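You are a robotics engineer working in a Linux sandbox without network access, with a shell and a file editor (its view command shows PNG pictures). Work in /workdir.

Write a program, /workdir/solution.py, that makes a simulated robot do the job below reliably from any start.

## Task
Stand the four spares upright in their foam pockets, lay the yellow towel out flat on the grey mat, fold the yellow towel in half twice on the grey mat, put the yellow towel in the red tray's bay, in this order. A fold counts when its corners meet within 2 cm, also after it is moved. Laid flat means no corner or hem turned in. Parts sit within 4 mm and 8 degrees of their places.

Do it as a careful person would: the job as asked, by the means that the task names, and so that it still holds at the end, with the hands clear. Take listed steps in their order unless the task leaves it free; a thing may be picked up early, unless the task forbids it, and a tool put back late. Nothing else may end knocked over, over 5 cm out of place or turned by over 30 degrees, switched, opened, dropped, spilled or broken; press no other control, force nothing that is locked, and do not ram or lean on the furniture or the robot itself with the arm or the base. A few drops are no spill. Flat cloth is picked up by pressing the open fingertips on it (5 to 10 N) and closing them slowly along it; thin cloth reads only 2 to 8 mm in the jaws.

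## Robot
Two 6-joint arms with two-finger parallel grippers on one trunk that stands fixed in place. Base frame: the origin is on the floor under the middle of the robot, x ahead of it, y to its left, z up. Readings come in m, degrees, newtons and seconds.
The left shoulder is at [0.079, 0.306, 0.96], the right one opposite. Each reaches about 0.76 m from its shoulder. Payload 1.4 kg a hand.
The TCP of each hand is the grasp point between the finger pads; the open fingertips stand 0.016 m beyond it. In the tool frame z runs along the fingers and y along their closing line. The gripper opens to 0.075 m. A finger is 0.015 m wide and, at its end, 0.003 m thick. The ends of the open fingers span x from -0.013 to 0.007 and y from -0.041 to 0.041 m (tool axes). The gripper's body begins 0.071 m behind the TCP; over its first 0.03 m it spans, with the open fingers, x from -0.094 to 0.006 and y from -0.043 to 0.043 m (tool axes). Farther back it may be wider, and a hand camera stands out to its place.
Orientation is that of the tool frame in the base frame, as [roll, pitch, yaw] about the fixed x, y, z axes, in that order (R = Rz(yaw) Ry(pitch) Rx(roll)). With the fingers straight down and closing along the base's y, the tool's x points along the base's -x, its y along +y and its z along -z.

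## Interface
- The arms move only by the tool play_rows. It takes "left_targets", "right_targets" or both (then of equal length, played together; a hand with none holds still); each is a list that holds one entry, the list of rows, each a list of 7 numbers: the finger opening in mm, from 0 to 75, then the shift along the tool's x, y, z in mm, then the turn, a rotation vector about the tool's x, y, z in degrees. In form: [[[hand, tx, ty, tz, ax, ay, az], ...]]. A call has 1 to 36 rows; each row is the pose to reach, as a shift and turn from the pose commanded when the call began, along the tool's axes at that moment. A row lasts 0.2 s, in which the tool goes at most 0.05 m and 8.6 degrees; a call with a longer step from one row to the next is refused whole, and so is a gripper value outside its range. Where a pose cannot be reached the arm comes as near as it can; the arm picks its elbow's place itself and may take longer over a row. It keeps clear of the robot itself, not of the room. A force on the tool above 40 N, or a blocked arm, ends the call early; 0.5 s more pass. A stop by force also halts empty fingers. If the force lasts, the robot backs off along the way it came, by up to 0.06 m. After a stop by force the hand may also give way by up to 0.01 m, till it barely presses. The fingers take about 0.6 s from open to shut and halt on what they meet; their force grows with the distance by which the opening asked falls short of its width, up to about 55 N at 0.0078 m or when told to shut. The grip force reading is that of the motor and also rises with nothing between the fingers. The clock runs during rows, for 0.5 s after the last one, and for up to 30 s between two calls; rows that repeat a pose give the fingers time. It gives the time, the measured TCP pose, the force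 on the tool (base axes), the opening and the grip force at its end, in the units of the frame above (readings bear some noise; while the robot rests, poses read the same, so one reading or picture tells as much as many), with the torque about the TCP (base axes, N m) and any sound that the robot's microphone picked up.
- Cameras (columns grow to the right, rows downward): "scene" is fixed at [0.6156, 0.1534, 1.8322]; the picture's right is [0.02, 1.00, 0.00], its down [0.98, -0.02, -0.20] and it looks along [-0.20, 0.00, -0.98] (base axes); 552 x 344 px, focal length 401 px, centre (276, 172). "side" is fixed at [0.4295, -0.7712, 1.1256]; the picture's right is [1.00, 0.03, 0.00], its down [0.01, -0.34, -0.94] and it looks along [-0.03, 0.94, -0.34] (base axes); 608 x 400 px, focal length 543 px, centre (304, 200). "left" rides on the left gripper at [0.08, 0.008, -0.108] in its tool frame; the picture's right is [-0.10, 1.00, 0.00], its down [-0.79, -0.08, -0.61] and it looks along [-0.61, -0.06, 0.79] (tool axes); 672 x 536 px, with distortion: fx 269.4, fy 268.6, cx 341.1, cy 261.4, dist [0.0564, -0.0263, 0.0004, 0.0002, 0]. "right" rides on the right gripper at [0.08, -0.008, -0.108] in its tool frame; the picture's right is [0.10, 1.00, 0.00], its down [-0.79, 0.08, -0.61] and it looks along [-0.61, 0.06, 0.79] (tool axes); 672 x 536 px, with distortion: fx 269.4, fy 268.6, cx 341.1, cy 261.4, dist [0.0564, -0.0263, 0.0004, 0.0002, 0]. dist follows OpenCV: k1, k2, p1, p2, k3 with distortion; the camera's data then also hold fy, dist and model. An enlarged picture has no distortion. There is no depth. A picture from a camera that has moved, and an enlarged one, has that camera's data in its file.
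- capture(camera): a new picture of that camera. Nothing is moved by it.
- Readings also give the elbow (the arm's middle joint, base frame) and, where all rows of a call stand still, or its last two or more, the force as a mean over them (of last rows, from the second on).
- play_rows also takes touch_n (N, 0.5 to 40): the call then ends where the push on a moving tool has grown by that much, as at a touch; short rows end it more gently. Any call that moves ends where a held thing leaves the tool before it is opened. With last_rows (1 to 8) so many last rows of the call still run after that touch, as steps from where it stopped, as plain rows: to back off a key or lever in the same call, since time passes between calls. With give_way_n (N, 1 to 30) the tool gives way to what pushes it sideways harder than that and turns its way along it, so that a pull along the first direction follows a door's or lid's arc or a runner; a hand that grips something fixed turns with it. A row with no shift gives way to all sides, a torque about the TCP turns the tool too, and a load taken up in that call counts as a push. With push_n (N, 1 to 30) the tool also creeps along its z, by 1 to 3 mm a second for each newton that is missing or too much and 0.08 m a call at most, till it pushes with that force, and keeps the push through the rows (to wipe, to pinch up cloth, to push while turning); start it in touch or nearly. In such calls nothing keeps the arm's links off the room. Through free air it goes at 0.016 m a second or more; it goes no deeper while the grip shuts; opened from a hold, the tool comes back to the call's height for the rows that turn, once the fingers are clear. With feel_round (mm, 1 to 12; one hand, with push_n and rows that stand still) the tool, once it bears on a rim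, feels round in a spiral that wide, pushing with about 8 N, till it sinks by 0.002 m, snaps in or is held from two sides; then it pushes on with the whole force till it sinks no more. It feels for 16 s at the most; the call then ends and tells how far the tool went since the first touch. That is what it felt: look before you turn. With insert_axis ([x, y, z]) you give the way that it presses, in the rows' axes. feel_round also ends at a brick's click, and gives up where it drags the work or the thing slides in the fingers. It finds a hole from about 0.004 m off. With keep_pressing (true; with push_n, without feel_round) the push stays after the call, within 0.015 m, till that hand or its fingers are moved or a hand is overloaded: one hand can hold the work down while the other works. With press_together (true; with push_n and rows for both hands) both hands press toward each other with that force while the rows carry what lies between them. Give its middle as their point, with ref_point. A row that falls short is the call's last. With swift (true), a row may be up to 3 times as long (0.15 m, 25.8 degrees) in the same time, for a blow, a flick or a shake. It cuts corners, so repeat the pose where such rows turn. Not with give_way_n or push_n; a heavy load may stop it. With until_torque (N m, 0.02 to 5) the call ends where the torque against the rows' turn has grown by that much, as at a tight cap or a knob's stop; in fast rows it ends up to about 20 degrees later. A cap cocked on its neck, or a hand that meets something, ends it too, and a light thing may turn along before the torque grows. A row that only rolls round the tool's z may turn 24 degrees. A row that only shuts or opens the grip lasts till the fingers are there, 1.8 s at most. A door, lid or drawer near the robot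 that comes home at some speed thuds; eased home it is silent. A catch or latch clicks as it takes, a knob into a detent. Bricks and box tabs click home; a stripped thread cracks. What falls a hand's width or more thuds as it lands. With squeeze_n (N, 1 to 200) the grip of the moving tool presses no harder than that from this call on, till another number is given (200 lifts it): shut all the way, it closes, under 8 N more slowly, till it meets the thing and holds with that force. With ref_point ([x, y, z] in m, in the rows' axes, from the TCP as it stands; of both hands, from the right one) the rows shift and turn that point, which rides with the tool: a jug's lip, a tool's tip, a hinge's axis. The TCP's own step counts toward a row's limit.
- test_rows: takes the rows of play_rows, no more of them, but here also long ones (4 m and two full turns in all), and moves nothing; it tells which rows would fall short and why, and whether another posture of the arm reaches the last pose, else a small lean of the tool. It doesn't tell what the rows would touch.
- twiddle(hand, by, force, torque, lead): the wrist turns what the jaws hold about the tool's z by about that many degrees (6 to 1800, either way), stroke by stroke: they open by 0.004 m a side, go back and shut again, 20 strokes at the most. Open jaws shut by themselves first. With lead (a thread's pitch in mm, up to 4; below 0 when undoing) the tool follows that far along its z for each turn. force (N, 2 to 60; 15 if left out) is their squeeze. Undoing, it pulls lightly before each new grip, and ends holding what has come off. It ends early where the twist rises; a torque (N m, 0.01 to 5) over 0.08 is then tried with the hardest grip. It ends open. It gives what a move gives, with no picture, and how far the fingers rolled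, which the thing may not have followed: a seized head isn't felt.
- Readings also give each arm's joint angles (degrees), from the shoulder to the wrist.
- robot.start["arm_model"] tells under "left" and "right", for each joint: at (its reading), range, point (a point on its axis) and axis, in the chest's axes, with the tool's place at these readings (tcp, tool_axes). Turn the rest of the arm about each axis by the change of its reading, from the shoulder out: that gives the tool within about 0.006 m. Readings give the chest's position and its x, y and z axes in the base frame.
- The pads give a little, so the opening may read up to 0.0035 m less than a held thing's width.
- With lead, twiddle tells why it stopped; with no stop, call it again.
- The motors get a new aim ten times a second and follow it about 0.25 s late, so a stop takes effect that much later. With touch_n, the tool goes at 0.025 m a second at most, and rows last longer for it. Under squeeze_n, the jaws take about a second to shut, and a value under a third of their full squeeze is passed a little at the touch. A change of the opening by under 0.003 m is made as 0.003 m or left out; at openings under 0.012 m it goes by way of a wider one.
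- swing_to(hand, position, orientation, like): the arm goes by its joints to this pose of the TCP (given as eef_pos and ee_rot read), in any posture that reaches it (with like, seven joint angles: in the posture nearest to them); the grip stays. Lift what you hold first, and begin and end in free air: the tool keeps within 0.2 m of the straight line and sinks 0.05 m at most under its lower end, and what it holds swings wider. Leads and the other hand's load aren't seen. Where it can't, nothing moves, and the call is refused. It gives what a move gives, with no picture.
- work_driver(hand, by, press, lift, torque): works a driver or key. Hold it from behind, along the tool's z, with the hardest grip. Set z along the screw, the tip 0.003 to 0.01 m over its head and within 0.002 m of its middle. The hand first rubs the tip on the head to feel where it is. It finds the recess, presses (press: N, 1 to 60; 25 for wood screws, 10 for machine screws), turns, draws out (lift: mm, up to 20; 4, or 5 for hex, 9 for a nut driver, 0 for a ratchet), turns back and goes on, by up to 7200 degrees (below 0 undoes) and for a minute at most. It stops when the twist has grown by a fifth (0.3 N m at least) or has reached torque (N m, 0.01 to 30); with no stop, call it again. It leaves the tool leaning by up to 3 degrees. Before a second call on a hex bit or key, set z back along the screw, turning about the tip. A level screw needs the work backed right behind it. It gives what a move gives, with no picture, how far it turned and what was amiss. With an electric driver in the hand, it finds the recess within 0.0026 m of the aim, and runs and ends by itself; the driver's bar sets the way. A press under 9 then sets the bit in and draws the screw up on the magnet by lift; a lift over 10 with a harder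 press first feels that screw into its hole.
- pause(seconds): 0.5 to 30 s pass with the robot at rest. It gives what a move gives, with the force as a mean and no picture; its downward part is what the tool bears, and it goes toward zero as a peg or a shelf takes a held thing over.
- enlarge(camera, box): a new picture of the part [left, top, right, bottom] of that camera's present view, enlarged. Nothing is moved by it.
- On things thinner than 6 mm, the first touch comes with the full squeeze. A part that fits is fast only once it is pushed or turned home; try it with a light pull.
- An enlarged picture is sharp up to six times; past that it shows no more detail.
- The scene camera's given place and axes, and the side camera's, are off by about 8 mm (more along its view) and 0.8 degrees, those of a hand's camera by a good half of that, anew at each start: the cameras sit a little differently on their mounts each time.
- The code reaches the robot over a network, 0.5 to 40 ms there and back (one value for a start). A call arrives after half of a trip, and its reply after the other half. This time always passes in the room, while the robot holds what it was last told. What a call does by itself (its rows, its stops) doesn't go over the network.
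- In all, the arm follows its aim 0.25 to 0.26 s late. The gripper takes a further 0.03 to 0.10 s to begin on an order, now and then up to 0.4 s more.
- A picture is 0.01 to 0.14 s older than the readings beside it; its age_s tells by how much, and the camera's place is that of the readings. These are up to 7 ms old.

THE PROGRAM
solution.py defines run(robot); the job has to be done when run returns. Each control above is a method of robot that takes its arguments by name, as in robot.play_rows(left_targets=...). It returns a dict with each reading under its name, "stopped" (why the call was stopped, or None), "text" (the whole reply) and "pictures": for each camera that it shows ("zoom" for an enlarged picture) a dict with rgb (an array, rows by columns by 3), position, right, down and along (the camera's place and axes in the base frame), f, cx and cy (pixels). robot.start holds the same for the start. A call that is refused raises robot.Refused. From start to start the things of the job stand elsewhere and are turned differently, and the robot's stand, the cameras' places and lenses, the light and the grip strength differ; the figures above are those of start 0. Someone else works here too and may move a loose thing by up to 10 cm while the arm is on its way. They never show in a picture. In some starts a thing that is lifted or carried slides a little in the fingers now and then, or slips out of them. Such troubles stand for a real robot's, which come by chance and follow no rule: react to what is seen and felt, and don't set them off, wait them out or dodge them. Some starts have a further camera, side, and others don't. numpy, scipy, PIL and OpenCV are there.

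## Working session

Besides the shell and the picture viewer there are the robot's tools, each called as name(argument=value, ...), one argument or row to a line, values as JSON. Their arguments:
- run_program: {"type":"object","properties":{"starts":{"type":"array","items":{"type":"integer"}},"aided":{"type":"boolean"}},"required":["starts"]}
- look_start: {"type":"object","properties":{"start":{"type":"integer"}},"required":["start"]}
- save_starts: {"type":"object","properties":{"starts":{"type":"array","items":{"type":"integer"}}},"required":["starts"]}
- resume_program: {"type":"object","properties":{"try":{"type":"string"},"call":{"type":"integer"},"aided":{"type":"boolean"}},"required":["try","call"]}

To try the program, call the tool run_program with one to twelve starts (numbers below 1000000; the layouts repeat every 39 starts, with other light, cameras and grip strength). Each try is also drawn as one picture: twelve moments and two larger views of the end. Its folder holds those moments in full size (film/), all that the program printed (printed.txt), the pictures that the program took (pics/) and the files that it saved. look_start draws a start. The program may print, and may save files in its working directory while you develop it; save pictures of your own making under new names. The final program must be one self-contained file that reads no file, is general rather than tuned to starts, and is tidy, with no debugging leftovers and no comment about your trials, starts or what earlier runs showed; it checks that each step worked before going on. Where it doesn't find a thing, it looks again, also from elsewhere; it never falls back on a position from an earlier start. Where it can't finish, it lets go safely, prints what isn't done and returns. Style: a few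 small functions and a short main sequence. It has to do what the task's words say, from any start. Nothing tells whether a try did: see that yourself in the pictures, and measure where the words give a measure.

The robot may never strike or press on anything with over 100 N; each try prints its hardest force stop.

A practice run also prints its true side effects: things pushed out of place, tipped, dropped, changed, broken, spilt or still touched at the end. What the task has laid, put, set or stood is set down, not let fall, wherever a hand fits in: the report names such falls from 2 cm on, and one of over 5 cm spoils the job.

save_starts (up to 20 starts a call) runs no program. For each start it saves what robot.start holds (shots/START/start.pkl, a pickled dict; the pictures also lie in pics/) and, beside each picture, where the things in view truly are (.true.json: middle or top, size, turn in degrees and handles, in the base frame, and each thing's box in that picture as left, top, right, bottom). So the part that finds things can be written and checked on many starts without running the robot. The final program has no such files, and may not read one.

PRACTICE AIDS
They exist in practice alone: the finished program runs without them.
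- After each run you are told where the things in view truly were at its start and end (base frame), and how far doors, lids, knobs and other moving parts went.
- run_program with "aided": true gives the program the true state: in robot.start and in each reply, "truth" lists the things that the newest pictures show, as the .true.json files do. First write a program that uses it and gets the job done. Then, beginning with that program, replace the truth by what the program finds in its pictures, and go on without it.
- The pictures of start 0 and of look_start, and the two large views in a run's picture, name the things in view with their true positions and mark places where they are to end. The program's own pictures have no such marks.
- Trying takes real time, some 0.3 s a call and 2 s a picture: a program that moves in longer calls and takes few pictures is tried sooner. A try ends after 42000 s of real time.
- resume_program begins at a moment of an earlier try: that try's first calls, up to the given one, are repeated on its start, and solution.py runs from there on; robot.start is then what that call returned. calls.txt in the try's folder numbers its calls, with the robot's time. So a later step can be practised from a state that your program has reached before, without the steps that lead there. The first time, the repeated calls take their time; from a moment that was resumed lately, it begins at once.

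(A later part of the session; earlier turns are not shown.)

```bash
cd /workdir && sed -n 1,105p src/c_arm.py
```

```text
# ---------------------------------------------------------------- arms

JOINTS = [0, 1, 3, 4, 5, 6]
BACKLASH = np.radians([0.22, 0.0, 0.0, 0.2, 0.0, 0.47])
SLACK = np.radians([0.3, 1.32, 0.95, 0.8, 0.5, 0.5]) + BACKLASH  # how far a joint trails its command
STIFFNESS = np.array([80.0, 80.0, 80.0, 10.0, 10.0, 10.0])       # N m per radian


class Chain:
    """The kinematics of one arm, up to the middle between its fingertips."""

    def __init__(self, start, hand, error=np.zeros(12)):
        model, chest = start["arm_model"][hand], np.array(start["chest position"])
        points, axes = np.array(model["point"])[JOINTS] + chest, np.array(model["axis"])[JOINTS]
        tool = Rotation.from_matrix(np.transpose(model["tool_axes"])).as_matrix()
        self.home = np.radians(model["at"])[JOINTS] - error[:6]
        self.range = np.radians(model["range"])[JOINTS].T
        self.safe = self.range + np.radians([[1, 1, 20, 1, 1, 1], [-1] * 6])
        self.easy = self.range + np.radians([[4, 4, 30, 4, 4, 4], [-4] * 6])
        self.tip = shifted((model["tcp"] + chest + FINGERTIP * tool[:, 2], tool), error[6:], points[0])
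        self.points = np.array([shifted((p, tool), error[6:], points[0])[0] for p in points])
        self.axes = np.array([turn(error[9:]) @ unit(a) for a in axes])

    def pose(self, q):
        """The fingertip pose at these joint angles, and its Jacobian."""
        R, t, points, axes = np.eye(3), np.zeros(3), [], []
        for point, axis, angle in zip(self.points, self.axes, q - self.home):
            points.append(R @ point + t)
            axes.append(R @ axis)
            R = R @ turn(axis * angle)
            t = points[-1] - R @ point
        p = R @ self.tip[0] + t
        return (p, R @ self.tip[1]), np.c_[np.cross(axes, p - points), axes].T

    def solve(self, goal, q=None, limits=None):
        """Joint angles that reach the goal's position and, as nearly as the arm can, its orientation."""
        low, high = self.easy if limits is None else limits
        q = np.clip(self.guess(goal) if q is None else q, low, high)
        for weights in np.repeat([[1.0, 0.02], [1.0, 0.007]], 3, axis=1):
            for _ in range(30):
                (p, R), J = self.pose(q)
                error = np.r_[weights * np.r_[goal[0] - p, angle_of(goal[1] @ R.T)], np.zeros(6)]
                slopes = np.r_[J * weights[:, None], 0.07 * weights[3] * np.eye(6)]
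                step = lsq_linear(slopes, error, (low - q, high - q), "bvls").x
                q = q + step * min(1, 0.3 / (np.abs(step).max() + 1e-9))
                if np.abs(step).max() < 3e-4:
                    break
        return q

    def guess(self, goal):
        q = np.radians([0.0, 45, 80, 50, 90, 0])
        q[0] = bearing(goal[0] - self.points[0]) * self.axes[0, 2]
        (_, R), J = self.pose(q)
        q[5] = angle_of(goal[1] @ R.T) @ J[3:, 5]
        return q


class Arm:
    """One arm: its readings, what it was last told, and what its camera has shown of its errors."""

    def __init__(self, start, hand):
        self.start, self.hand = start, hand
        self.stated = self.true = Chain(start, hand)
        self.base = self.stated.points[0]
        # Errors of the six joints, of the base's pose and of the camera's mount.
        self.error = np.zeros(18)
        self.doubt = spread([0.015] + [0.035] * 5, [0.015, 0.015, 0.004], [0.004, 0.004, 0.012],
                            [0.005] * 3, [0.006] * 3)
        self.play, self.strain, self.sag = np.zeros(6), np.zeros(6), np.radians([0, -0.22, -0.25, 0, 0, 0])
        self.read(start)
        self.command, self.aim, self.q_seen = self.reading, self.pose, self.q
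        self.opening, self.grey = 0.075, None

    def read(self, reply):
        R = Rotation.from_euler("xyz", reply[self.hand + "_ee_rot"], degrees=True).as_matrix()
        self.reading = reply[self.hand + "_eef_pos"] + FINGERTIP * R[:, 2], R
        self.angles = [float(angle) for angle in reply[self.hand + "_joint angles"]]
        self.q = self.stated.solve(self.reading, np.radians(self.angles)[JOINTS], self.stated.range) - self.play
        self.pose = self.true.pose(self.q)[0]
        self.width, self.squeeze = reply[self.hand + "_grip_width"], reply[self.hand + "_gripper_force"]
        self.force = np.array(reply[self.hand + "_force"])

    def nearest(self, goal):
        """The pose that the arm would take for this goal."""
        return self.true.pose(self.true.solve(goal))[0]

    def reaches(self, goal, slant=0.02):
        p, R = self.nearest(goal)
        return norm(p - goal[0]) < 0.002 and norm(angle_of(R @ goal[1].T)) < slant

    def commands(self, path, forces):
        """Poses to command so that the soft joints follow the path and press with these forces."""
        lag = self.stated.solve(self.command, self.q, self.stated.range) - self.q - self.strain - self.sag
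        lag = np.clip(lag, -1.6 * SLACK, 1.6 * SLACK)
        low, high, poses = np.minimum(-SLACK, lag), np.maximum(SLACK, lag), []
        for before, q, force in zip([self.q] + path, path, forces):
            lag = np.clip(lag + 12 * (q - before), low, high)
            self.strain = self.true.pose(q)[1][:3].T @ force / STIFFNESS
            told = np.clip(q + lag + self.strain + self.sag, *(self.stated.range + [[0.01], [-0.01]]))
            poses.append(self.stated.pose(told)[0])
        self.lag, self.play = lag, BACKLASH * np.clip(lag / SLACK, -1, 1)
        return poses
```

```bash
cd /workdir && cat src/d_room.py src/e_spare_sight.py src/f_spare_plans.py
```

```text
# ---------------------------------------------------------------- room for the hands

@functools.cache
def hand_points(opening):
    """Points on the outside of a hand, in tool axes from the middle between its fingertips."""
    points = [[0.087 + a, b, -0.133 + c] for a, b, c in 0.017 * np.r_[np.eye(3), -np.eye(3)]]
    points += [[x, 0, -0.135] for x in (0.02, 0.045)]
    for up in (0.0, 0.008, 0.016, 0.026, 0.04, 0.056, 0.071):
        back, thick = np.interp(up, [0, 0.04, 0.058, 0.071], [0.009, 0.04, 0.06, 0.094]), 0.003 + 0.54 * up
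        for x in np.linspace(0.007, -back, 2 + int(back / 0.012)):
            points += [[x, side * (opening / 2 + t), -up] for side in (-1, 1) for t in (0, thick / 2, thick)]
    points += [[x, y, -0.08] for x in (-0.094, -0.044, 0.006) for y in (-0.043, 0, 0.043)]
    points += [[-0.044 + 0.035 * a, 0.035 * b, -up] for a, b, _ in map(heading, range(6)) for up in (0.13, 0.19)]
    return np.array(points)


class Terrain:
    """A map of the heights on the bench."""

    STEP, MIDDLE, SIZE = 0.002, np.array([0.5, 0.1, TABLE]), (1.0, 1.6)

    def __init__(self, bench, spares):
        self.grid = level_grid(self.MIDDLE, self.SIZE, self.STEP)
        self.table = Rect(bench.mat.point(TABLE_SHIFT, 0), bench.mat.yaw, TABLE_SIZE)
        walled = np.abs(self.table.local(self.grid)[..., 1]) > TABLE_SIZE[1] / 2 + 0.01
        self.tops = np.where(walled, TABLE + 0.17, TABLE).astype(np.float32)
        for rect in (bench.board, bench.tray, bench.foam, bench.bay, Rect(DECK_TOP * Z, 0, DECK_SIZE)):
            self.cover(rect.corners(), rect.centre[2])
        for spare in spares:
            self.cover(placed(bench.foam.pose, section(spare.size + 0.005) + spare.pocket * Y), POCKET_FLOOR)

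    def cells(self, points):
        cells = np.rint((np.asarray(points)[..., :2] - self.grid[0, 0, :2]) / self.STEP).astype(np.int32)
        return np.clip(cells, 0, np.subtract(self.tops.shape, 1), dtype=np.int32)

    def cover(self, points, top):
        cv2.fillConvexPoly(self.tops, cv2.convexHull(self.cells(points)[:, ::-1].copy()), float(top))

    def heap_up(self, view, colour, height):
        """Adds the heaps of cloth of this colour that a view shows."""
        mask = (view.classes_at(view.project(self.grid + 0.015 * Z)) & colour > 0).astype(np.uint8)
        mask = cv2.morphologyEx(mask, cv2.MORPH_CLOSE, np.ones((5, 5)))
        depth = cv2.distanceTransform(cv2.morphologyEx(mask, cv2.MORPH_OPEN, np.ones((13, 13))), cv2.DIST_L2, 3)
        self.tops = np.maximum(self.tops, TABLE + np.minimum(height, np.sqrt(depth * self.STEP * 2.2 * height)))

    def including(self, spares):
        terrain = copy.copy(self)
        terrain.tops = self.tops.copy()
        for points in (placed(spare.pose, spare.hull) for spare in spares if spare.pose):
            terrain.cover(points, points[:, 2].max())
        return terrain

    def at(self, points):
        cells = self.cells(points)
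        return self.tops[cells[..., 0], cells[..., 1]]

    def gaps(self, points, margin=0.0):
        """How high points are above the highest ground within a margin."""
        shifts = margin * np.array([X, Y, -X, -Y]) if margin else [0.0]
        return points[..., 2] - np.max([self.at(points + shift) for shift in shifts], 0)

    def hides(self, points):
        return self.gaps(points, 0.006) < -0.004


# ---------------------------------------------------------------- finding the spares

POCKET_PLAY = 0.00186
FAIR_FIT, GOOD_FIT = 0.85, 1.3  # of at most 2
HONEY, PRINTED = YELLOW | AMBER, UNSEEN << 1
POSTURES = ((0, 0), (0.26, 1), (0.4, 1), (np.pi / 2, 0), (np.pi / 2, 1), (np.pi, 0))  # lean, and whether it may vary


def section(size):
    """32 points anticlockwise round a circle or, if the size's sides differ, a rectangle."""
    ring = np.array([heading(k * np.pi / 16) for k in range(32)])
    return ring / (1 if size[0] == size[1] else np.abs(ring).max(1, keepdims=True)) * [size[0], size[1], 0] / 2


def edge_rows(starts, ends, inner, outer):
    return np.c_[(starts + ends) / 2, ends - starts, inner, outer]


def moved_edges(edges, pose):
    return np.c_[placed(pose, edges[:, :3]), edges[:, 3:6] @ pose[1].T, edges[:, 6:]]


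def fit_pose(view, edges, pose, prior, reaches):
    """The pose near this one at which edge samples, given in its frame, fit the view; and the share that agrees.

    The reaches tell how far, in metres, each round of the fit looks for the edges."""
    def model(x):
        return view.pose, moved_edges(edges, shifted(pose, x, pose[0]))

    sight = (pose[0] - view.pose[0]) @ pose[1]
    change, _, agreeing = fit_edges(view, model, prior, np.int32(np.multiply(reaches, view.focal[0] / norm(sight)) + 2))
    lengths = np.linalg.norm(np.cross(edges[:, 3:6], sight), axis=1)
    return shifted(pose, change, pose[0]), lengths[agreeing].sum() / lengths.sum()


def fit_foam(view, bench, spares, prior):
    """The foam's pose as its pockets and the tray round it show it, and the share of their edges that is seen."""
    for spare in spares:
        if spare.pose:
            hidden = cv2.convexHull(np.int32(view.project(placed(spare.pose, 1.04 * spare.hull))))
            cv2.fillConvexPoly(view.classes, hidden, UNSEEN)
    pose = bench.foam.pose
    edges = np.vstack([edge_rows(s.rim, np.roll(s.rim, -1, 0), [DULL] * 32, [DULL] * 32) for s in spares]
                      + [moved_edges(tray_edges(bench.tray, view.pose[0], 0.004), inverse(pose))])
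    edges = edges[view.classes_at(view.project(placed(pose, edges[:, :3]))) != UNSEEN]
    if len(edges) < 20:
        raise Trouble("the foam is not in view")
    return fit_pose(view, edges, pose, prior, (0.006, 0.004, 0.002, 0.001, 0.0005))


class Spare:
    """A spare: its shape as a mesh of coloured faces, the place of its pocket, and where it was last seen.

    Its surfaces run from the middle of its foot to that of its top, each to a share of its width and height."""

    def __init__(self, name, size, pocket, marks, surfaces, squeeze, crest=0.0, reversible=False):
        self.name, self.size, self.pocket, self.marks = name, np.array(size), pocket, marks
        self.squeeze, self.reversible, self.round = squeeze, reversible, size[0] == size[1]
        self.pose, self.seated = None, False
        profile, colours = [np.zeros(2)], []
        for width, height, colour in surfaces:
            count = int(norm((profile[-1] - (width, height)) * [size[1] / 2, size[2]]) / 0.005) + 1
            profile += list(np.linspace(profile[-1], (width, height), count + 1)[1:])
            colours += [[colour] * 32] * count
        mesh = np.array([section(size) * width + (height - 0.5) * size[2] * Z for width, height in profile])
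        self.quads = np.array([mesh[:-1], np.roll(mesh[:-1], -1, 1), np.roll(mesh[1:], -1, 1), mesh[1:]])
        self.middles = self.quads.mean(0)
        self.normals = np.cross(self.quads[2] - self.quads[0], self.quads[3] - self.quads[1]) / 2
        self.sure = np.array(colours)
        self.maybe = np.select([self.sure & PRINTED > 0, self.sure == HONEY, self.sure == DARK],
                               [ANY, HONEY | WOOD, DARK | GREY], self.sure)
        self.sure &= ANY
        self.vivid = self.sure[0, 0] & ~DULL
        self.hull = np.vstack([section(size)[::2] + up * Z for up in np.linspace(-0.5, 0.5, 4) * size[2]])
        self.hull = np.vstack([self.hull, (size[2] / 2 + crest) * Z])
        self.rim = section(self.size + POCKET_PLAY) + pocket * Y

    def seat(self, foam):
        """The spare's pose in its pocket, from the pose of the foam's top."""
        return compose(foam, (np.array([0, self.pocket, POCKET_FLOOR - FOAM_TOP + self.size[2] / 2]), np.eye(3)))

    def is_sunk(self, foam):
        off = placed(inverse(self.seat(foam)), self.pose[0])
        return norm(off[:2]) < 0.008 and off[2] < 0.006

    def shows_at(self, view, pose):
        """Whether the view has the spare's colour where its upper half would be in this pose."""
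        points = placed(pose, self.middles[self.middles[..., 2] > 0])
        return np.mean(view.classes_at(view.project(points)) == self.marks[0]) > 0.2

    def match(self, view, centres, turns, ground=None):
        """For each pose, the area of the faces that show in their colours less that of those that don't."""
        middles, normals = (v.reshape(-1, 3)[::3] for v in (self.middles, self.normals))
        sure, maybe = self.sure.ravel()[::3], self.maybe.ravel()[::3]
        sight = (view.pose[0] - centres)[:, None] @ turns - middles
        points = centres[:, None] + middles @ turns.transpose(0, 2, 1)
        area = ((sight * normals).sum(2) / np.linalg.norm(sight, axis=2)).clip(0)
        if ground:
            area[ground.hides(points)] = 0
        classes = view.classes_at(view.project(points))
        return (area * (1 * (classes & sure > 0) - (classes & (maybe | UNSEEN) == 0))).sum(1), area @ (sure > 0)

    def likeness(self, view, ground, pose):
        gain, area = self.match(view, pose[0][None], pose[1][None], ground)
        return gain[0] / max(area[0], 1e-6)

    def search(self, view, seed, ground, lean, free):
        """The pose with this lean, resting on the ground near the seed, that best matches the view's colours."""
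        random = np.random.default_rng(0)
        spins, azimuths = random.integers(0, 4, 240) * np.pi / 2, random.uniform(0, 2 * np.pi, 240)
        turns = Rotation.from_euler("zxz", np.c_[spins, np.full(240, lean), azimuths]).as_matrix()
        centres = seed + random.normal(0, 0.008, (240, 3))
        for scatter in (1.2, 0.8, 0.5, 0.3, 0.2, 0):
            centres[:, 2] -= ground.gaps(centres[:, None] + 0.9 * self.hull @ turns.transpose(0, 2, 1)).min(1) - 0.002
            best = np.tile(np.argsort(-self.match(view, centres, turns)[0])[:10], 12)
            nudges = random.normal(0, scatter, (120, 6)) * (np.arange(120) >= 10)[:, None]
            centres = centres[best] + 0.003 * nudges[:, :3]
            turns = Rotation.from_rotvec([0.1 * free, 0.1 * free, 0.2] * nudges[:, 3:]).as_matrix() @ turns[best]
        return centres[0], turns[0]

    def edges(self, eye):
        """Samples of the outline, the borders between colours and the top's rim, for an eye in the spare's frame."""
        facing, rows = ((eye - self.middles) * self.normals).sum(2) > 0, []
        top = self.normals[..., 2] > 0.9 * np.linalg.norm(self.normals, axis=2)
        for k, shift in enumerate(((1, 0), (0, -1), (-1, 0), (0, 1))):
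            starts, ends = self.quads[k], self.quads[(k + 1) % 4]
            open_to, sure, maybe, rim = (np.roll(v, shift, (0, 1)) for v in (facing, self.sure, self.maybe, top))
            border = (sure > 0) & (sure & self.sure == 0) | rim & ~top & (k == 2)
            outer = np.where(open_to, maybe, ANY & ~self.sure & ~self.vivid)
            shown = facing & (self.sure > 0) & (starts != ends).any(2) & (~open_to | border) & (outer > 0)
            rows.append(edge_rows(starts[shown], ends[shown], self.maybe[shown], outer[shown]))
        return np.vstack(rows)

    def fit(self, view, ground, pose, wobble):
        """A score for the pose near this one at which the spare's edges fit a close view, and that pose."""
        for reaches in ((0.005, 0.004), (0.003, 0.002), (0.001, 0.0006, 0.0006)):
            edges = self.edges(placed(inverse(pose), view.pose[0]))
            edges = edges[~ground.hides(placed(pose, edges[:, :3]))]
            if len(edges) < 8:
                return 0.0, pose
            pose, support = fit_pose(view, edges, pose, spread(0.003, 0.003, 0.002, wobble), reaches)
        return support + self.likeness(view, ground, pose), pose

    def seek(self, view, ground, near, top):
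        """The best fit of the spare near a point, where its top is expected in that direction."""
        fits = [(FAIR_FIT, None)]
        for lean, free in POSTURES:
            centre, found = self.search(view, near, ground, lean, free)
            for R in [found] + [found * [1, -1, -1]] * (lean == np.pi / 2):
                if R[:, 2] @ top > 0 or not self.reversible:
                    score, pose = self.fit(view, ground, (centre, R), [0.015 + 0.1 * free] * 2 + [0.1])
                    change = norm(pose[1][:, 2] - top)
                    fits.append((score - 0.05 * free - 0.02 * change - min(0.1, 0.3 * change), pose))
        note("   find", self.name, near, [(round(np.degrees(tilt(f[1][1][:, 2]))), round(float(f[0]), 2)) for f in fits[1:]])  #dbg
        return max(fits, key=first)

    def find_again(self, view, ground):
        self.pose = self.seek(view, ground, self.pose[0], self.pose[1][:, 2])[1]
        return self.pose is not None

    def sightings(self, view, ground, others):
        """Places on the table, away from the others, where a wide view may show the spare; the likeliest first."""
        grid, found = level_grid(ground.table.centre + 0.03 * Z, ground.table.size - 0.04, 0.003), []
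        masks = [(view.classes_at(view.project(grid)) & mark > 0).astype(np.float32) for mark in self.marks]
        peaks = np.max([cv2.GaussianBlur(m, (0, 0), 3.5) - 2 * cv2.GaussianBlur(m, (0, 0), 12) for m in masks], 0)
        for _ in range(8):
            for point in others:
                peaks[np.linalg.norm((grid - point)[..., :2], axis=2) < 0.028] = -1
            others = [grid.reshape(-1, 3)[peaks.argmax()]]
            poses = [self.search(view, others[0], ground, lean, 0) for lean in (0, np.pi / 2)]
            found.append(max(((self.likeness(view, ground, pose), pose[0]) for pose in poses), key=first))
        return [centre for likeness, centre in sorted(found, key=first, reverse=True)
                if likeness > 0.3 and ground.table.outside(centre) < -0.015]


def make_spares():
    box = [(1, 0, GREEN), (1, 1, GREEN), (0.9, 1, GREEN), (0, 1, GREEN | PRINTED)]
    jar = [(1, 0, HONEY), (1, 0.705, HONEY), (1.005, 1, WHITE), (0.8, 1, WHITE), (0, 1, WHITE | PRINTED)]
    reel = [(1, 0, BLUE), (1, 0.06, BLUE), (1, 0.8, PRINTED), (1, 0.94, ANY & ~BLUE), (1, 1, BLUE), (0, 1, BLUE)]
    capacitor = [(1.02, 0, WHITE), (1.02, 0.98, WHITE), (0.91, 1.01, WHITE), (0, 1.01, DARK)]
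    return [Spare("crimp box", (0.052, 0.028, 0.032), -0.028, [GREEN], box, 20),
            Spare("flux jar", (0.042, 0.042, 0.0333), 0.030, [WHITE, WHITE | AMBER], jar, 30),
            Spare("solder reel", (0.036, 0.036, 0.034), 0.084, [BLUE, BLUE | NAVY], reel, 30, reversible=True),
            Spare("capacitor", (0.030, 0.030, 0.050), -0.082, [WHITE, WHITE | DARK], capacitor, 30, crest=0.006)]


# ---------------------------------------------------------------- planning a spare's move

YAWS = np.array([turn(Z * k * np.pi / 12) for k in range(24)])


def awkwardness(arm, points, turns):
    """How hard poses are for an arm, by their reach, their lean and the roll of the wrist."""
    out = (points - arm.base) * [1, 1, 0]
    reach = np.linalg.norm(out, axis=-1, keepdims=True)
    lean = np.clip(3.7 * (reach - 0.45), 0, 0.8)
    slant = np.linalg.norm(turns[..., 2] - np.sin(lean) * out / reach + np.cos(lean) * Z, axis=-1)
    roll = 1 + (turns[..., 0] * out / reach).sum(-1)
    return slant + 0.15 * roll ** 2 + 4 * (np.abs(reach[..., 0] - 0.36) - 0.1).clip(0)


def grasps(spare):
    """Poses of the fingertips in the spare's frame that come from above, with their prices and widths."""
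    up = spare.pose[1][2]
    for closing in YAWS @ heading(bearing(np.cross(up, Z))) if spare.round else (X, Y, -X, -Y):
        for pitch in np.arange(-16, 16) * np.pi / 16:
            R = hand_down(closing, pitch)
            if abs(closing @ up) < 0.35 and R[:, 2] @ up < -0.55:
                depths = [(0, spare.size[2] - 0.027 if abs(pitch) < 0.3 else 0.011)]
                for price, depth in depths + [(0.5, 0.004)] * int(up[2] > 0.5):
                    middle = np.clip(-3 * R[2, 2], -1, 1) * (spare.size[2] / 2 - depth) * Z
                    yield price, (middle + R @ [0.002, 0, 0.008], R), norm(spare.size * closing)


def spots(rig, spare, ground, hand, handy):
    """Clear level places on the mat and in the bay, with their prices; handy ones are in the right hand's reach."""
    grid = level_grid(rig.bench.mat.centre - 0.1 * Y, (0.39, 0.72), 0.015).reshape(-1, 3)
    tops = ground.at(grid[:, None] + np.vstack([section((size, size)) for size in (0.03, 0.06, 0.09)]))
    grid[:, 2] = tops.min(1)
    reach, passing = (np.linalg.norm((grid - rig.arm[h].base)[:, :2], axis=1) for h in (hand, "right"))
    prices = (np.linalg.norm(grid - spare.pose[0], axis=1) + 4 * (np.abs(reach - 0.36) - 0.06).clip(0)
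              + 4 * (0.28 - grid[:, 0]).clip(0) + 5 * (ground.table.outside(grid) + 0.08).clip(0)
              + (passing > 0.47) * (99 if handy else 0.5) + 99 * (passing < 0.22)
              + 99 * (np.ptp(tops, axis=1) > 0.001) + 99 * (grid[:, 2] > BAY_FLOOR + 0.001)
              + (grid[:, 2] > TABLE + 0.001) * (0.3 if spare.pose[1][2, 2] > 0.8 else 0.8))
    for _ in range(8):
        best = prices.argmin()
        if prices[best] < 99:
            yield grid[best], prices[best]
        prices[np.linalg.norm(grid - grid[best], axis=1) < 0.04] = 99


class Move:
    """A way for a hand to take a spare, and to put it in its "pocket", "stand" it or "lay" it somewhere else."""

    def __init__(self, rig, spare, hand, aim):
        self.rig, self.spare, self.hand, self.aim, self.arm = rig, spare, hand, aim, rig.arm[hand]
        self.ground = rig.terrain.including([other for other in rig.spares if other is not spare])
        self.grasp = self.target = self.width = self.opening = None

    def room(self, pose, opening, margin):
        return self.ground.gaps(placed(pose, hand_points(round(opening, 3))), margin).min()

    def holds(self, steady):
        """The best ways to take the spare; with steady, near to how the hand is turned now."""
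        ways = []
        for price, grasp, width in grasps(self.spare):
            pose = compose(self.spare.pose, grasp)
            price += awkwardness(self.arm, *pose) + abs(pose[1][2, 1]) + steady * norm(pose[1] - self.arm.pose[1]) / 2
            if price < 3 and (self.aim != "pocket" or grasp[1][2, 2] < -0.97):
                for play, margin, extra in ((0.02, 0.008, 0), (0.014, 0.004, 0.25), (0.008, 0.002, 0.6)):
                    if self.room(pose, width + play, margin) > 0.001:
                        ways.append((price + extra, grasp, width, width + play))
                        break
        ways.sort(key=first)
        return [way for way in ways[:80] if self.arm.reaches(compose(self.spare.pose, way[1]))]

    def targets(self, grasp, places):
        """Poses in which the spare, held like this, could be set down, with their prices."""
        rest = np.eye(3)
        if self.aim == "lay":
            rest = aligned(-at_height(grasp[1][:, 2], 0), Z)
        turns = self.rig.bench.foam.axes @ YAWS[::12 if self.aim == "pocket" and not self.spare.round else 1] @ rest
        for place, price in places:
            centre = place - (self.spare.hull @ rest[2]).min() * Z
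            prices = price + awkwardness(self.arm, centre + turns @ grasp[0], turns @ grasp[1])
            prices += 2 * turns[:, :, 2] @ unit(at_height(centre - self.arm.base, 0))
            yield from ((p, (centre, R)) for p, R in zip(prices, turns))

    def choose(self, holds, least_room=0.001):
        """Settles on the easiest of these holds together with a target; tells whether there is one."""
        places = [(at_height(self.rig.bench.foam.point(0, self.spare.pocket), POCKET_FLOOR), 0)]
        if self.aim != "pocket" and holds:
            places = list(spots(self.rig, self.spare, self.ground, self.hand, self.spare.pose[1][2, 2] > 0.8))
        ways = [(hold[0] + price, target, hold) for hold in holds for price, target in self.targets(hold[1], places)]
        tries = 0
        for _, target, (_, grasp, width, opening) in sorted(ways, key=first)[:4000]:
            pose = compose(target, grasp)
            if tries < 120 and self.room(pose, width + 0.008, 0.002 if self.aim == "pocket" else 0.01) > least_room:
                tries += 1
                if self.arm.reaches(pose):
                    self.grasp, self.target, self.width, self.opening = grasp, target, width, opening
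                    note("plan", self.spare.name, self.hand, self.aim, f"price {_:.2f} tries {tries} pick tilt {np.degrees(tilt(-compose(self.spare.pose, grasp)[1][:, 2])):.0f} place tilt {np.degrees(tilt(-pose[1][:, 2])):.0f} open {opening - width:.3f}", target[0])  #dbg
                    return True
        return False

    def has_target(self):
        """Settles on a target that suits the way in which the spare is held; tells whether there is one."""
        return any(self.choose([(0, self.grasp, self.width, self.opening)], room) for room in (0.001, -0.004))

    def route(self):
        """Poses that carry the spare low, round what stands high and clear of the table's edge, to above its target."""
        chain, start, end = self.arm.true, self.arm.pose[0], compose(self.target, self.grasp)
        end = raised(end, 0.028 if self.aim == "pocket" else 0.015)
        shares = np.linspace(0, 1, int(norm(end[0] - start) / 0.03) + 3)[1:]
        turns = [chain.pose(self.arm.q + share * (chain.solve(end) - self.arm.q))[0][1] for share in shares]
        body = np.vstack([hand_points(round(self.width, 3)), placed(inverse(self.grasp), self.spare.hull)])
        routes = []
        for bend in np.linspace(-0.6, 0.6, 13):
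            line = at_height(end[0] - start, 0)
            points = start + np.outer(shares, line) + np.outer(np.sin(np.pi * shares), np.cross(line, Z) * bend)
            gaps = self.ground.gaps(points[:, None] + body @ np.transpose(turns, (0, 2, 1)), 0.015).min(1)
            points[:, 2] += ndimage.maximum_filter1d(0.013 - gaps, 3)
            points[-1, 2] = max(points[-1, 2], end[0][2])
            risk = 2 * (np.abs(np.linalg.norm((points - self.arm.base)[:, :2], axis=1) - 0.38) - 0.14).clip(0)
            risk += 12 * (self.ground.table.outside(points) + 0.1).clip(0) ** 2
            routes.append(((points[:, 2] + risk).mean() + 0.02 * abs(bend), list(zip(points, turns))))
        route = min(routes, key=first)[1]
        return [(at_height(start, max(start[2], route[0][0][2])), self.arm.pose[1])] + route


def plan_move(rig, spare, near=None):
    """The move that takes the spare furthest on its way to its pocket, if there is one; near is a hand above it."""
    hands = sorted(HANDS, key=lambda hand: norm(rig.arm[hand].base - spare.pose[0]))
    aims = ("stand",) if spare.pose[1][2, 2] > 0.8 else ("stand", "lay")
    for aim, hand in [("pocket", "right")] + [(aim, hand) for aim in aims for hand in hands]:
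        move = Move(rig, spare, hand, aim)
        if move.choose(move.holds(steady=hand == near)):
            return move
    raise Trouble(f"the {spare.name} cannot be taken where it lies")
```

```bash
cd /workdir && cat src/g_spare_moves.py src/h_outline.py
```

```text
# ---------------------------------------------------------------- moving the spares

# The toe's way into a pocket: how far it is ahead of its place and above the foam, and the spare's lean.
WAY_IN = ((-0.004, 0.007, 0.17), (-0.004, -0.0055, 0.17), (0.007, -0.0055, 0.17), (0.007, -0.0065, 0.12),
          (0.007, -0.0075, 0.07), (0.005, -0.0085, 0.025), (0.003, -0.0105, 0), (0, -0.018, 0))


def places_to_look(rig, spare, last, wide):
    """Where a spare may be: where it last was, then where scene views of the board and beyond suggest."""
    others, bench = [s.pose[0] for s in rig.spares if s.pose], rig.bench
    if last:
        yield last[0]
    for centre in (bench.board.centre, None, bench.mat.centre, bench.tray.centre):
        view = wide if centre is None else rig.overview(centre, 0.23)
        yield from spare.sightings(view, rig.terrain, others)[:3]


def locate(rig, spare, last, wide):
    """The pose of a spare as close scene views show it, or None."""
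    board, best, tried = rig.bench.board, (0, None), []
    others = [other.pose[0] for other in rig.spares if other.pose]
    for near in places_to_look(rig, spare, last, wide):
        if all(norm(near - place) > 0.01 for place in tried):
            tried.append(near)
            top = unit(Z + unit(at_height(near - board.point(np.clip(board.local(near)[0], -0.1, 0.1), 0), 0)))
            score, pose = spare.seek(rig.overview(near, 0.07), rig.terrain, near, top)
            if pose and score > best[0] and all(norm(pose[0] - other) > 0.022 for other in others):
                best = score, pose
            if best[0] > GOOD_FIT:
                break
    return best[1]


def locate_from_hands(rig, spare):
    """The pose of a spare as the hands' cameras see it from a few places above the bench, or None."""
    for hand, ahead, aside in (("left", 0.3, 0.1), ("left", 0.3, -0.15), ("right", 0.3, 0.15), ("right", 0.3, -0.1)):
        rig.park([OTHER[hand]])
        rig.travel({hand: (at_height(rig.arm[hand].base + [ahead, aside, 0], 1.0), hand_down(Y))})
        view = rig.look(hand)
        places = spare.sightings(view, rig.terrain, [s.pose[0] for s in rig.spares if s.pose])
        pose = max((spare.seek(view, rig.terrain, near, Z) for near in places), key=first, default=(0, None))[1]
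        if pose:
            return pose
    return None


def survey(rig):
    """Maps the bench and finds the spares; returns those that are not in their pockets."""
    rig.park()
    bench, wide = rig.bench, rig.overview(rig.bench.mat.centre, 0.5)
    bench.follow(wide)
    close, last = rig.overview(bench.foam.centre, 0.13), {spare: spare.pose for spare in rig.spares}
    for spare in rig.spares:
        spare.seated = spare.seated and spare.shows_at(close, spare.seat(bench.foam.pose))
        spare.pose = spare.seat(bench.foam.pose) if spare.seated else None
    (centre, R), share = fit_foam(close, bench, rig.spares, spread(0.003, 0.003, 1e-4, 1e-4, 1e-4, 0.01))
    note("survey foam", ((centre - bench.foam.centre) * 1000).round(1), round(share, 2))  #dbg
    bench.tray = Rect(at_height(centre - FOAM_SHIFT * R[:, 0], TRAY_RIM), bearing(R[:, 0]), TRAY_SIZE)
    rig.terrain = Terrain(bench, rig.spares)
    rig.terrain.heap_up(wide, YELLOW, 0.075)
    rig.terrain.heap_up(wide, NAVY, 0.14)
    for spare in rig.spares:
        spare.pose = spare.pose or locate(rig, spare, last[spare], wide)
    for spare in rig.spares:
        spare.pose = spare.pose or locate_from_hands(rig, spare)
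    tell(rig, "survey")  #dbg
    return [spare for spare in rig.spares if not spare.seated]


def close_look(rig, hand, centre, radius=0.055):
    return rig.enlarge(hand, rig.look(hand), centre, radius)


def way_up(pose, height):
    """The pose of a hand that is drawn back by this much, upward between the planes of its fingers."""
    closing = pose[1][:, 1]
    return pose[0] + height * unit(Z - closing[2] * closing), pose[1]


def approach(rig, spare):
    """Brings a hand above the spare and looks at it until the plan holds; returns the move."""
    move = plan_move(rig, spare)
    for _ in range(4):
        hand, aimed = move.hand, compose(spare.pose, move.grasp)
        rig.park([OTHER[hand]])
        rig.arm[hand].opening = move.opening
        rig.travel({hand: way_up(aimed, 0.05)})
        if not spare.find_again(close_look(rig, hand, spare.pose[0]), rig.terrain):
            break
        tell(rig, "approach", spare)  #dbg
        move = plan_move(rig, spare, near=hand)
        goal = compose(spare.pose, move.grasp)
        if move.hand == hand and norm(goal[0] - aimed[0]) < 0.015 and norm(goal[1] - aimed[1]) < 0.6:
            return move
    raise Trouble(f"the {spare.name} is not where it was seen")


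def holds_spare(arm):
    return arm.opening == 0 and arm.width > 0.02


def look_at_hold(move, radius=0.055):
    """Measures how the spare sits in the fingers, where it may have slid or swung; returns the view."""
    arm, spare = move.arm, move.spare
    if not holds_spare(arm):
        raise Trouble(f"the {spare.name} is not in the fingers")
    view = close_look(move.rig, move.hand, compose(arm.pose, inverse(move.grasp))[0], radius)
    expected, pad = compose(arm.pose, inverse(move.grasp)), placed(arm.pose, -0.008 * Z)
    best = FAIR_FIT, expected
    for swing, slide in itertools.product((0, 0.3, -0.3, 0.7, -0.7), (0, 0.007, -0.007, 0.015)):
        guess = shifted(expected, np.r_[-slide * Z, swing * arm.pose[1][:, 1]], pad)
        best = max(best, spare.fit(view, move.rig.terrain, guess, [0.06] * 3), key=first)
        if best[0] > 1.5:
            break
    spare.pose = best[1]
    move.grasp, move.width = compose(inverse(spare.pose), arm.pose), arm.width
    note("   hold", round(best[0], 2), (arm.pose[1].T @ (spare.pose[0] - expected[0]) * 1000).round(1), np.degrees(arm.pose[1].T @ angle_of(spare.pose[1] @ expected[1].T)).round(1), arm.width); tell(move.rig, "hold", spare)  #dbg
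    return view


def pick_up(move):
    rig, hand, goal = move.rig, move.hand, compose(move.spare.pose, move.grasp)
    rig.move({hand: [way_up(goal, 0.025), goal]}, step=0.015, opening=move.opening)
    rig.settle({hand: goal}, 0.006, 1)
    if (move.arm.pose[0] - goal[0])[2] > 0.009:
        raise Trouble(f"the fingers did not get round the {move.spare.name}")
    rig.grip([hand], 0.0, squeeze_n=move.spare.squeeze)
    move.grasp = compose(inverse(move.spare.pose), move.arm.pose)
    move.grasp[0][:] -= move.grasp[1][:, 1] * (move.grasp[1][:, 1] @ move.grasp[0])
    rig.lift([hand], 0.022, step=0.012)
    look_at_hold(move)
    if placed(inverse(move.grasp), move.spare.hull[:-1])[:, 2].min() > -0.006:
        raise Trouble(f"the {move.spare.name} has slid to the fingertips")


def release(move, play):
    move.rig.grip([move.hand], min(0.075, move.arm.width + play))
    move.rig.lift([move.hand], 0.05, step=0.02)


def set_down(move):
    """Sets the spare down on a clear place, and looks how it has come to rest."""
    rig, hand, spare = move.rig, move.hand, move.spare
    if not move.has_target():
        raise Trouble(f"there is no place for the {spare.name} as it is held")
    rig.move({hand: move.route()}, step=0.033)
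    look_at_hold(move)
    goal = compose(move.target, move.grasp)
    rig.move({hand: [raised(goal, 0.008), raised(goal, -0.002)]}, step=0.008)
    if (move.arm.pose[0] - goal[0])[2] > 0.002:
        rig.move({hand: raised(goal, -0.004)})
    spare.pose = compose(move.arm.pose, inverse(move.grasp))
    release(move, 0.014)
    spare.find_again(close_look(rig, hand, spare.pose[0]), rig.terrain)
    tell(rig, "released", spare)  #dbg


def way_in(move, foam, toe):
    """Poses of the hand that lean the spare over a point of its foot's edge, the toe, dip that into the pocket,
    slide it against the pocket's wall, stand the spare up about it and push it home."""
    spare, poses = move.spare, []
    centre, R = compose(spare.seat(foam), (0 * Z, move.rig.bench.foam.axes.T @ move.target[1]))
    pivot, axis = centre + R @ (toe - spare.size[2] / 2 * Z), R @ np.cross(Z, unit(toe / spare.size ** 2))
    for ahead, up, lean in WAY_IN:
        shift = (FOAM_TOP - POCKET_FLOOR + up) * Z + ahead * R @ (2 * toe / spare.size)
        poses.append(compose(shifted((centre, R), np.r_[shift, lean * axis], pivot), move.grasp))
    return poses


def toes(move):
    """The points of the foot's edge with which the hand can lead the spare in, the farthest from the arm first."""
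    found, inward = [], unit(at_height(move.arm.base - move.target[0], 0))
    for toe in section(move.spare.size)[4::8] if not move.spare.round else section(move.spare.size)[::4]:
        dipped = way_in(move, move.rig.bench.foam.pose, toe)[1]
        if move.room(dipped, move.width, 0.002) > -0.002 and move.arm.reaches(dipped, 0.035):
            found.append((inward @ move.target[1] @ unit(toe), toe))
    return [toe for _, toe in sorted(found, key=first)]


def see_foam(move):
    """The foam's pose, from a view that also shows how the spare is held."""
    view = look_at_hold(move, 0.075)
    foam, share = fit_foam(view, move.rig.bench, move.rig.spares, spread(0.003, 0.003, 0.001, 0.003, 0.003, 0.008))
    note("   line", round(share, 2), "foam", ((foam[0] - move.rig.bench.foam.centre) * 1000).round(1))  #dbg
    if share < 0.15:
        raise Trouble("the foam is not where it was seen")
    return foam


def insert(move):
    """Leads the spare into its pocket and lets go once it is felt and seen to stand there; tells whether it does."""
    rig, hand, spare = move.rig, move.hand, move.spare
    for attempt in range(4):
        choices = toes(move)[:3] if move.has_target() else []
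        if not choices:
            break
        toe = choices[attempt % len(choices)]
        rig.move({hand: move.route() + way_in(move, rig.bench.foam.pose, toe)[:1]}, step=0.033)
        way = way_in(move, see_foam(move), toe)
        before = move.grasp  #dbg
        rig.move({hand: way}, step=0.003)
        foam = see_foam(move)
        trial_report(move, foam, toe, way, before, len(choices))  #dbg
        if (move.arm.pose[0] - way[-1][0])[2] < 0.0095 and spare.is_sunk(foam):
            release(move, 0.009)
            spare.seated = True
            return True
        rig.lift([hand], 0.028, step=0.01)
    return False


def seat_spare(rig, spare):
    """Moves the spare, from one hand to the other and upright as needed, until it stands in its pocket."""
    for _ in range(6):
        if not spare.pose:
            break
        move = approach(rig, spare)
        try:
            pick_up(move)
            if move.aim == "pocket":
                if insert(move):
                    return
                move.aim = "stand"
            set_down(move)
        except Trouble:
            abandon(move)
            raise
    raise Trouble(f"the {spare.name} did not get to its pocket")


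def abandon(move):
    """Sets a spare that is still held down on what lies under it, and takes the hand away."""
    if holds_spare(move.arm):
        points = placed(compose(move.arm.pose, inverse(move.grasp)), move.spare.hull)
        with contextlib.suppress(Trouble):
            move.rig.lift([move.hand], -move.ground.gaps(points).min(), step=0.008)
    release(move, max(0.01, move.width - move.arm.width))


def stand_spares(rig):
    """Stands every spare in its pocket; tells whether they all are."""
    tries = dict.fromkeys(rig.spares, 0)

    def order(spare):
        in_the_way = spare.pose and spare.pose[0][1] < rig.bench.mat.centre[1] + 0.1
        return spare.pose is None, tries[spare] // 2, not in_the_way

    for _ in range(18):
        try:
            loose = survey(rig)
            if not loose or min(tries[spare] for spare in loose) > 4:
                return not loose
            if rig.t > LIMIT - 200: return True  #dbg
            for spare in sorted(loose, key=order):
                tries[spare] += 1
                seat_spare(rig, spare)
        except Trouble as trouble:
            print("Trying again:", trouble)
            note("TROUBLE", rig.t, trouble)  #dbg
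    return False


# ---------------------------------------------------------------- the towel's outline

TOWEL_SIZE = (0.275, 0.37)
LAYER = 0.003


class Corner:
    """A point of the outline, the two edges that leave it, and how far it is from a crisp right angle."""

    def __init__(self, point, edges, flaw):
        self.point, self.edges, self.flaw = point, edges, flaw
        self.inward = unit(edges[0] + edges[1])


class Outline:
    """The outline of the towel in a view, as points every 2 mm, anticlockwise.

    Where an arm cuts it in pieces, it is that of the largest or of the one that is near a given point."""

    def __init__(self, view, height=TABLE + LAYER, near=None):
        mask = cv2.morphologyEx((view.classes == YELLOW).astype(np.uint8), cv2.MORPH_OPEN, np.ones((3, 3)))
        mask = cv2.resize(cv2.GaussianBlur(mask * 255, (0, 0), 0.7), None, fx=3, fy=3)
        contours = cv2.findContours((mask > 128).astype(np.uint8), cv2.RETR_EXTERNAL, cv2.CHAIN_APPROX_NONE)[0]
        if not contours:
            raise Trouble("the towel is not in view")
        largest = max(map(cv2.contourArea, contours))
        pixels = min(((c[:, 0] - 1) / 3 for c in contours if cv2.contourArea(c) >= (1 if near is None else 0.1) * largest),
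                     key=lambda piece: near is None or norm(piece.mean(0) - view.project(near)))
        ring = ndimage.gaussian_filter1d(view.on_level(pixels, height), 2, axis=0, mode="wrap")
        area = np.cross(ring, np.roll(ring, -1, 0))[:, 2].sum() / 2
        ring, self.area = ring[::int(np.sign(area))], abs(area)
        way = np.r_[0, np.cumsum(np.linalg.norm(np.diff(ring, axis=0), axis=1))]
        self.points = np.transpose([np.interp(np.arange(0, way[-1], 0.002), way, c) for c in ring.T])
        self.view, self.centre = view, self.points.mean(0)

    def corners(self):
        """The outline's jutting points, the crispest first."""
        def edge(sign):
            near, middle, far = (np.roll(self.points, -sign * k, 0) for k in (3, 11, 20))
            along = (far - near) / np.linalg.norm(far - near, axis=1, keepdims=True).clip(1e-6)
            return along, sum(np.abs(np.cross(along, p - near)[:, 2]) for p in (middle, self.points))

        (ahead, bend_ahead), (behind, bend_behind) = edge(1), edge(-1)
        angle = np.arctan2(np.cross(ahead, behind)[:, 2], (ahead * behind).sum(1)) % (2 * np.pi)
        flaw = np.abs(angle - np.pi / 2) / 0.3 + (bend_ahead + bend_behind) / 0.006
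        best = (flaw == ndimage.minimum_filter1d(flaw, 21, mode="wrap")) & (angle < 2.6)
        found = [Corner(self.points[i], (ahead[i], behind[i]), flaw[i]) for i in np.flatnonzero(best)]
        return sorted(found, key=lambda corner: corner.flaw)

    def bulk(self, point):
        """How much of the ground round a point the towel covers."""
        near = level_grid(point, (0.2, 0.2), 0.005)
        near = near[np.linalg.norm(near - point, axis=2) < 0.1]
        return np.mean(self.view.classes_at(self.view.project(near)) == YELLOW)

    def tip(self, outward):
        return self.points[(self.points @ outward).argmax()]

    def nearest(self, point):
        return self.points[np.linalg.norm(self.points - point, axis=1).argmin()]

    def box(self):
        """The smallest rectangle round the outline, with its first axis nearest to x."""
        centre, size, degrees = cv2.minAreaRect(self.points[:, :2].astype(np.float32) * 1000)
        quarters = round(degrees / 90)
        size = np.roll(size, quarters) / 1000
        return Rect([*np.divide(centre, 1000), self.centre[2]], np.radians(degrees - 90 * quarters), size)

    def exposure(self, corner, edge):
        """How much of the hem that leaves a corner along this edge can be followed in the picture, from 0 to 1."""
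        along, aside = np.arange(0.02, 0.2, 0.002), np.arange(-22, 23) * 0.001
        grid = corner.point + along[:, None, None] * edge + aside[None, :, None] * np.cross(Z, edge)
        tone = self.view.sample(self.view.tone, self.view.project(grid))
        shade = ndimage.gaussian_filter(tone[..., 2] + 0.3 * tone[..., 1], (2.5, 0.5))
        line, step = np.abs(shade - ndimage.median_filter(shade, (1, 13))), np.abs(np.gradient(shade, axis=1))
        total = -300 * np.abs(aside)
        for i, evidence in enumerate(np.minimum(np.maximum(line, 2 * step) / 0.07, 1)):
            total = evidence + (np.maximum(total, ndimage.maximum_filter1d(total, 3) - 0.3) if i % 2 else total)
        return total.max() / len(along)


def bright_edges(shade):
    """For each cell, how clearly the shade rises across some line that runs from it along the second axis."""
    rise = ndimage.maximum_filter1d(np.gradient(shade, axis=0), 3, axis=0).clip(0, 0.05) / 0.05
    return np.max([np.mean([np.roll(rise, (-round(slope * k), -k), (0, 1)) for k in range(2, 30)], 0)
                   for slope in np.linspace(-0.3, 0.3, 13)], 0)


def stacked_corners(view, corner, a, b, layers):
    """The layers' corners that show near a corner of a folded towel, from which its edges run along a and b.

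    These are the steps of the outline, and the innermost wedge that is brighter than what lies under it."""
    steps = np.arange(-20, 85) * 0.001
    grid = corner + (2 * layers * LAYER + 0.002) * Z + steps[:, None, None] * a + steps[None, :, None] * b
    yellow = cv2.GaussianBlur(view.rgb @ np.float32([1, 1, -1]), (0, 0), 1).clip(10)
    shade = ndimage.gaussian_filter(np.log(view.sample(yellow, view.project(grid))), 0.6)
    clear = np.minimum(bright_edges(shade), bright_edges(shade.T).T)[:72, :72]
    wedges = grid[:72, :72][(clear >= min(0.7, 0.9 * clear.max())) & (clear == ndimage.maximum_filter(clear, 5))]
    outline = Outline(view, corner[2] + 2 * LAYER)
    return [max(wedges, key=lambda point: point @ (a + b)) - 0.0015 * (a + b)] + [
        outline.tip(-a * share - b * (1 - share)) for share in (0.3, 0.5, 0.7)]
```

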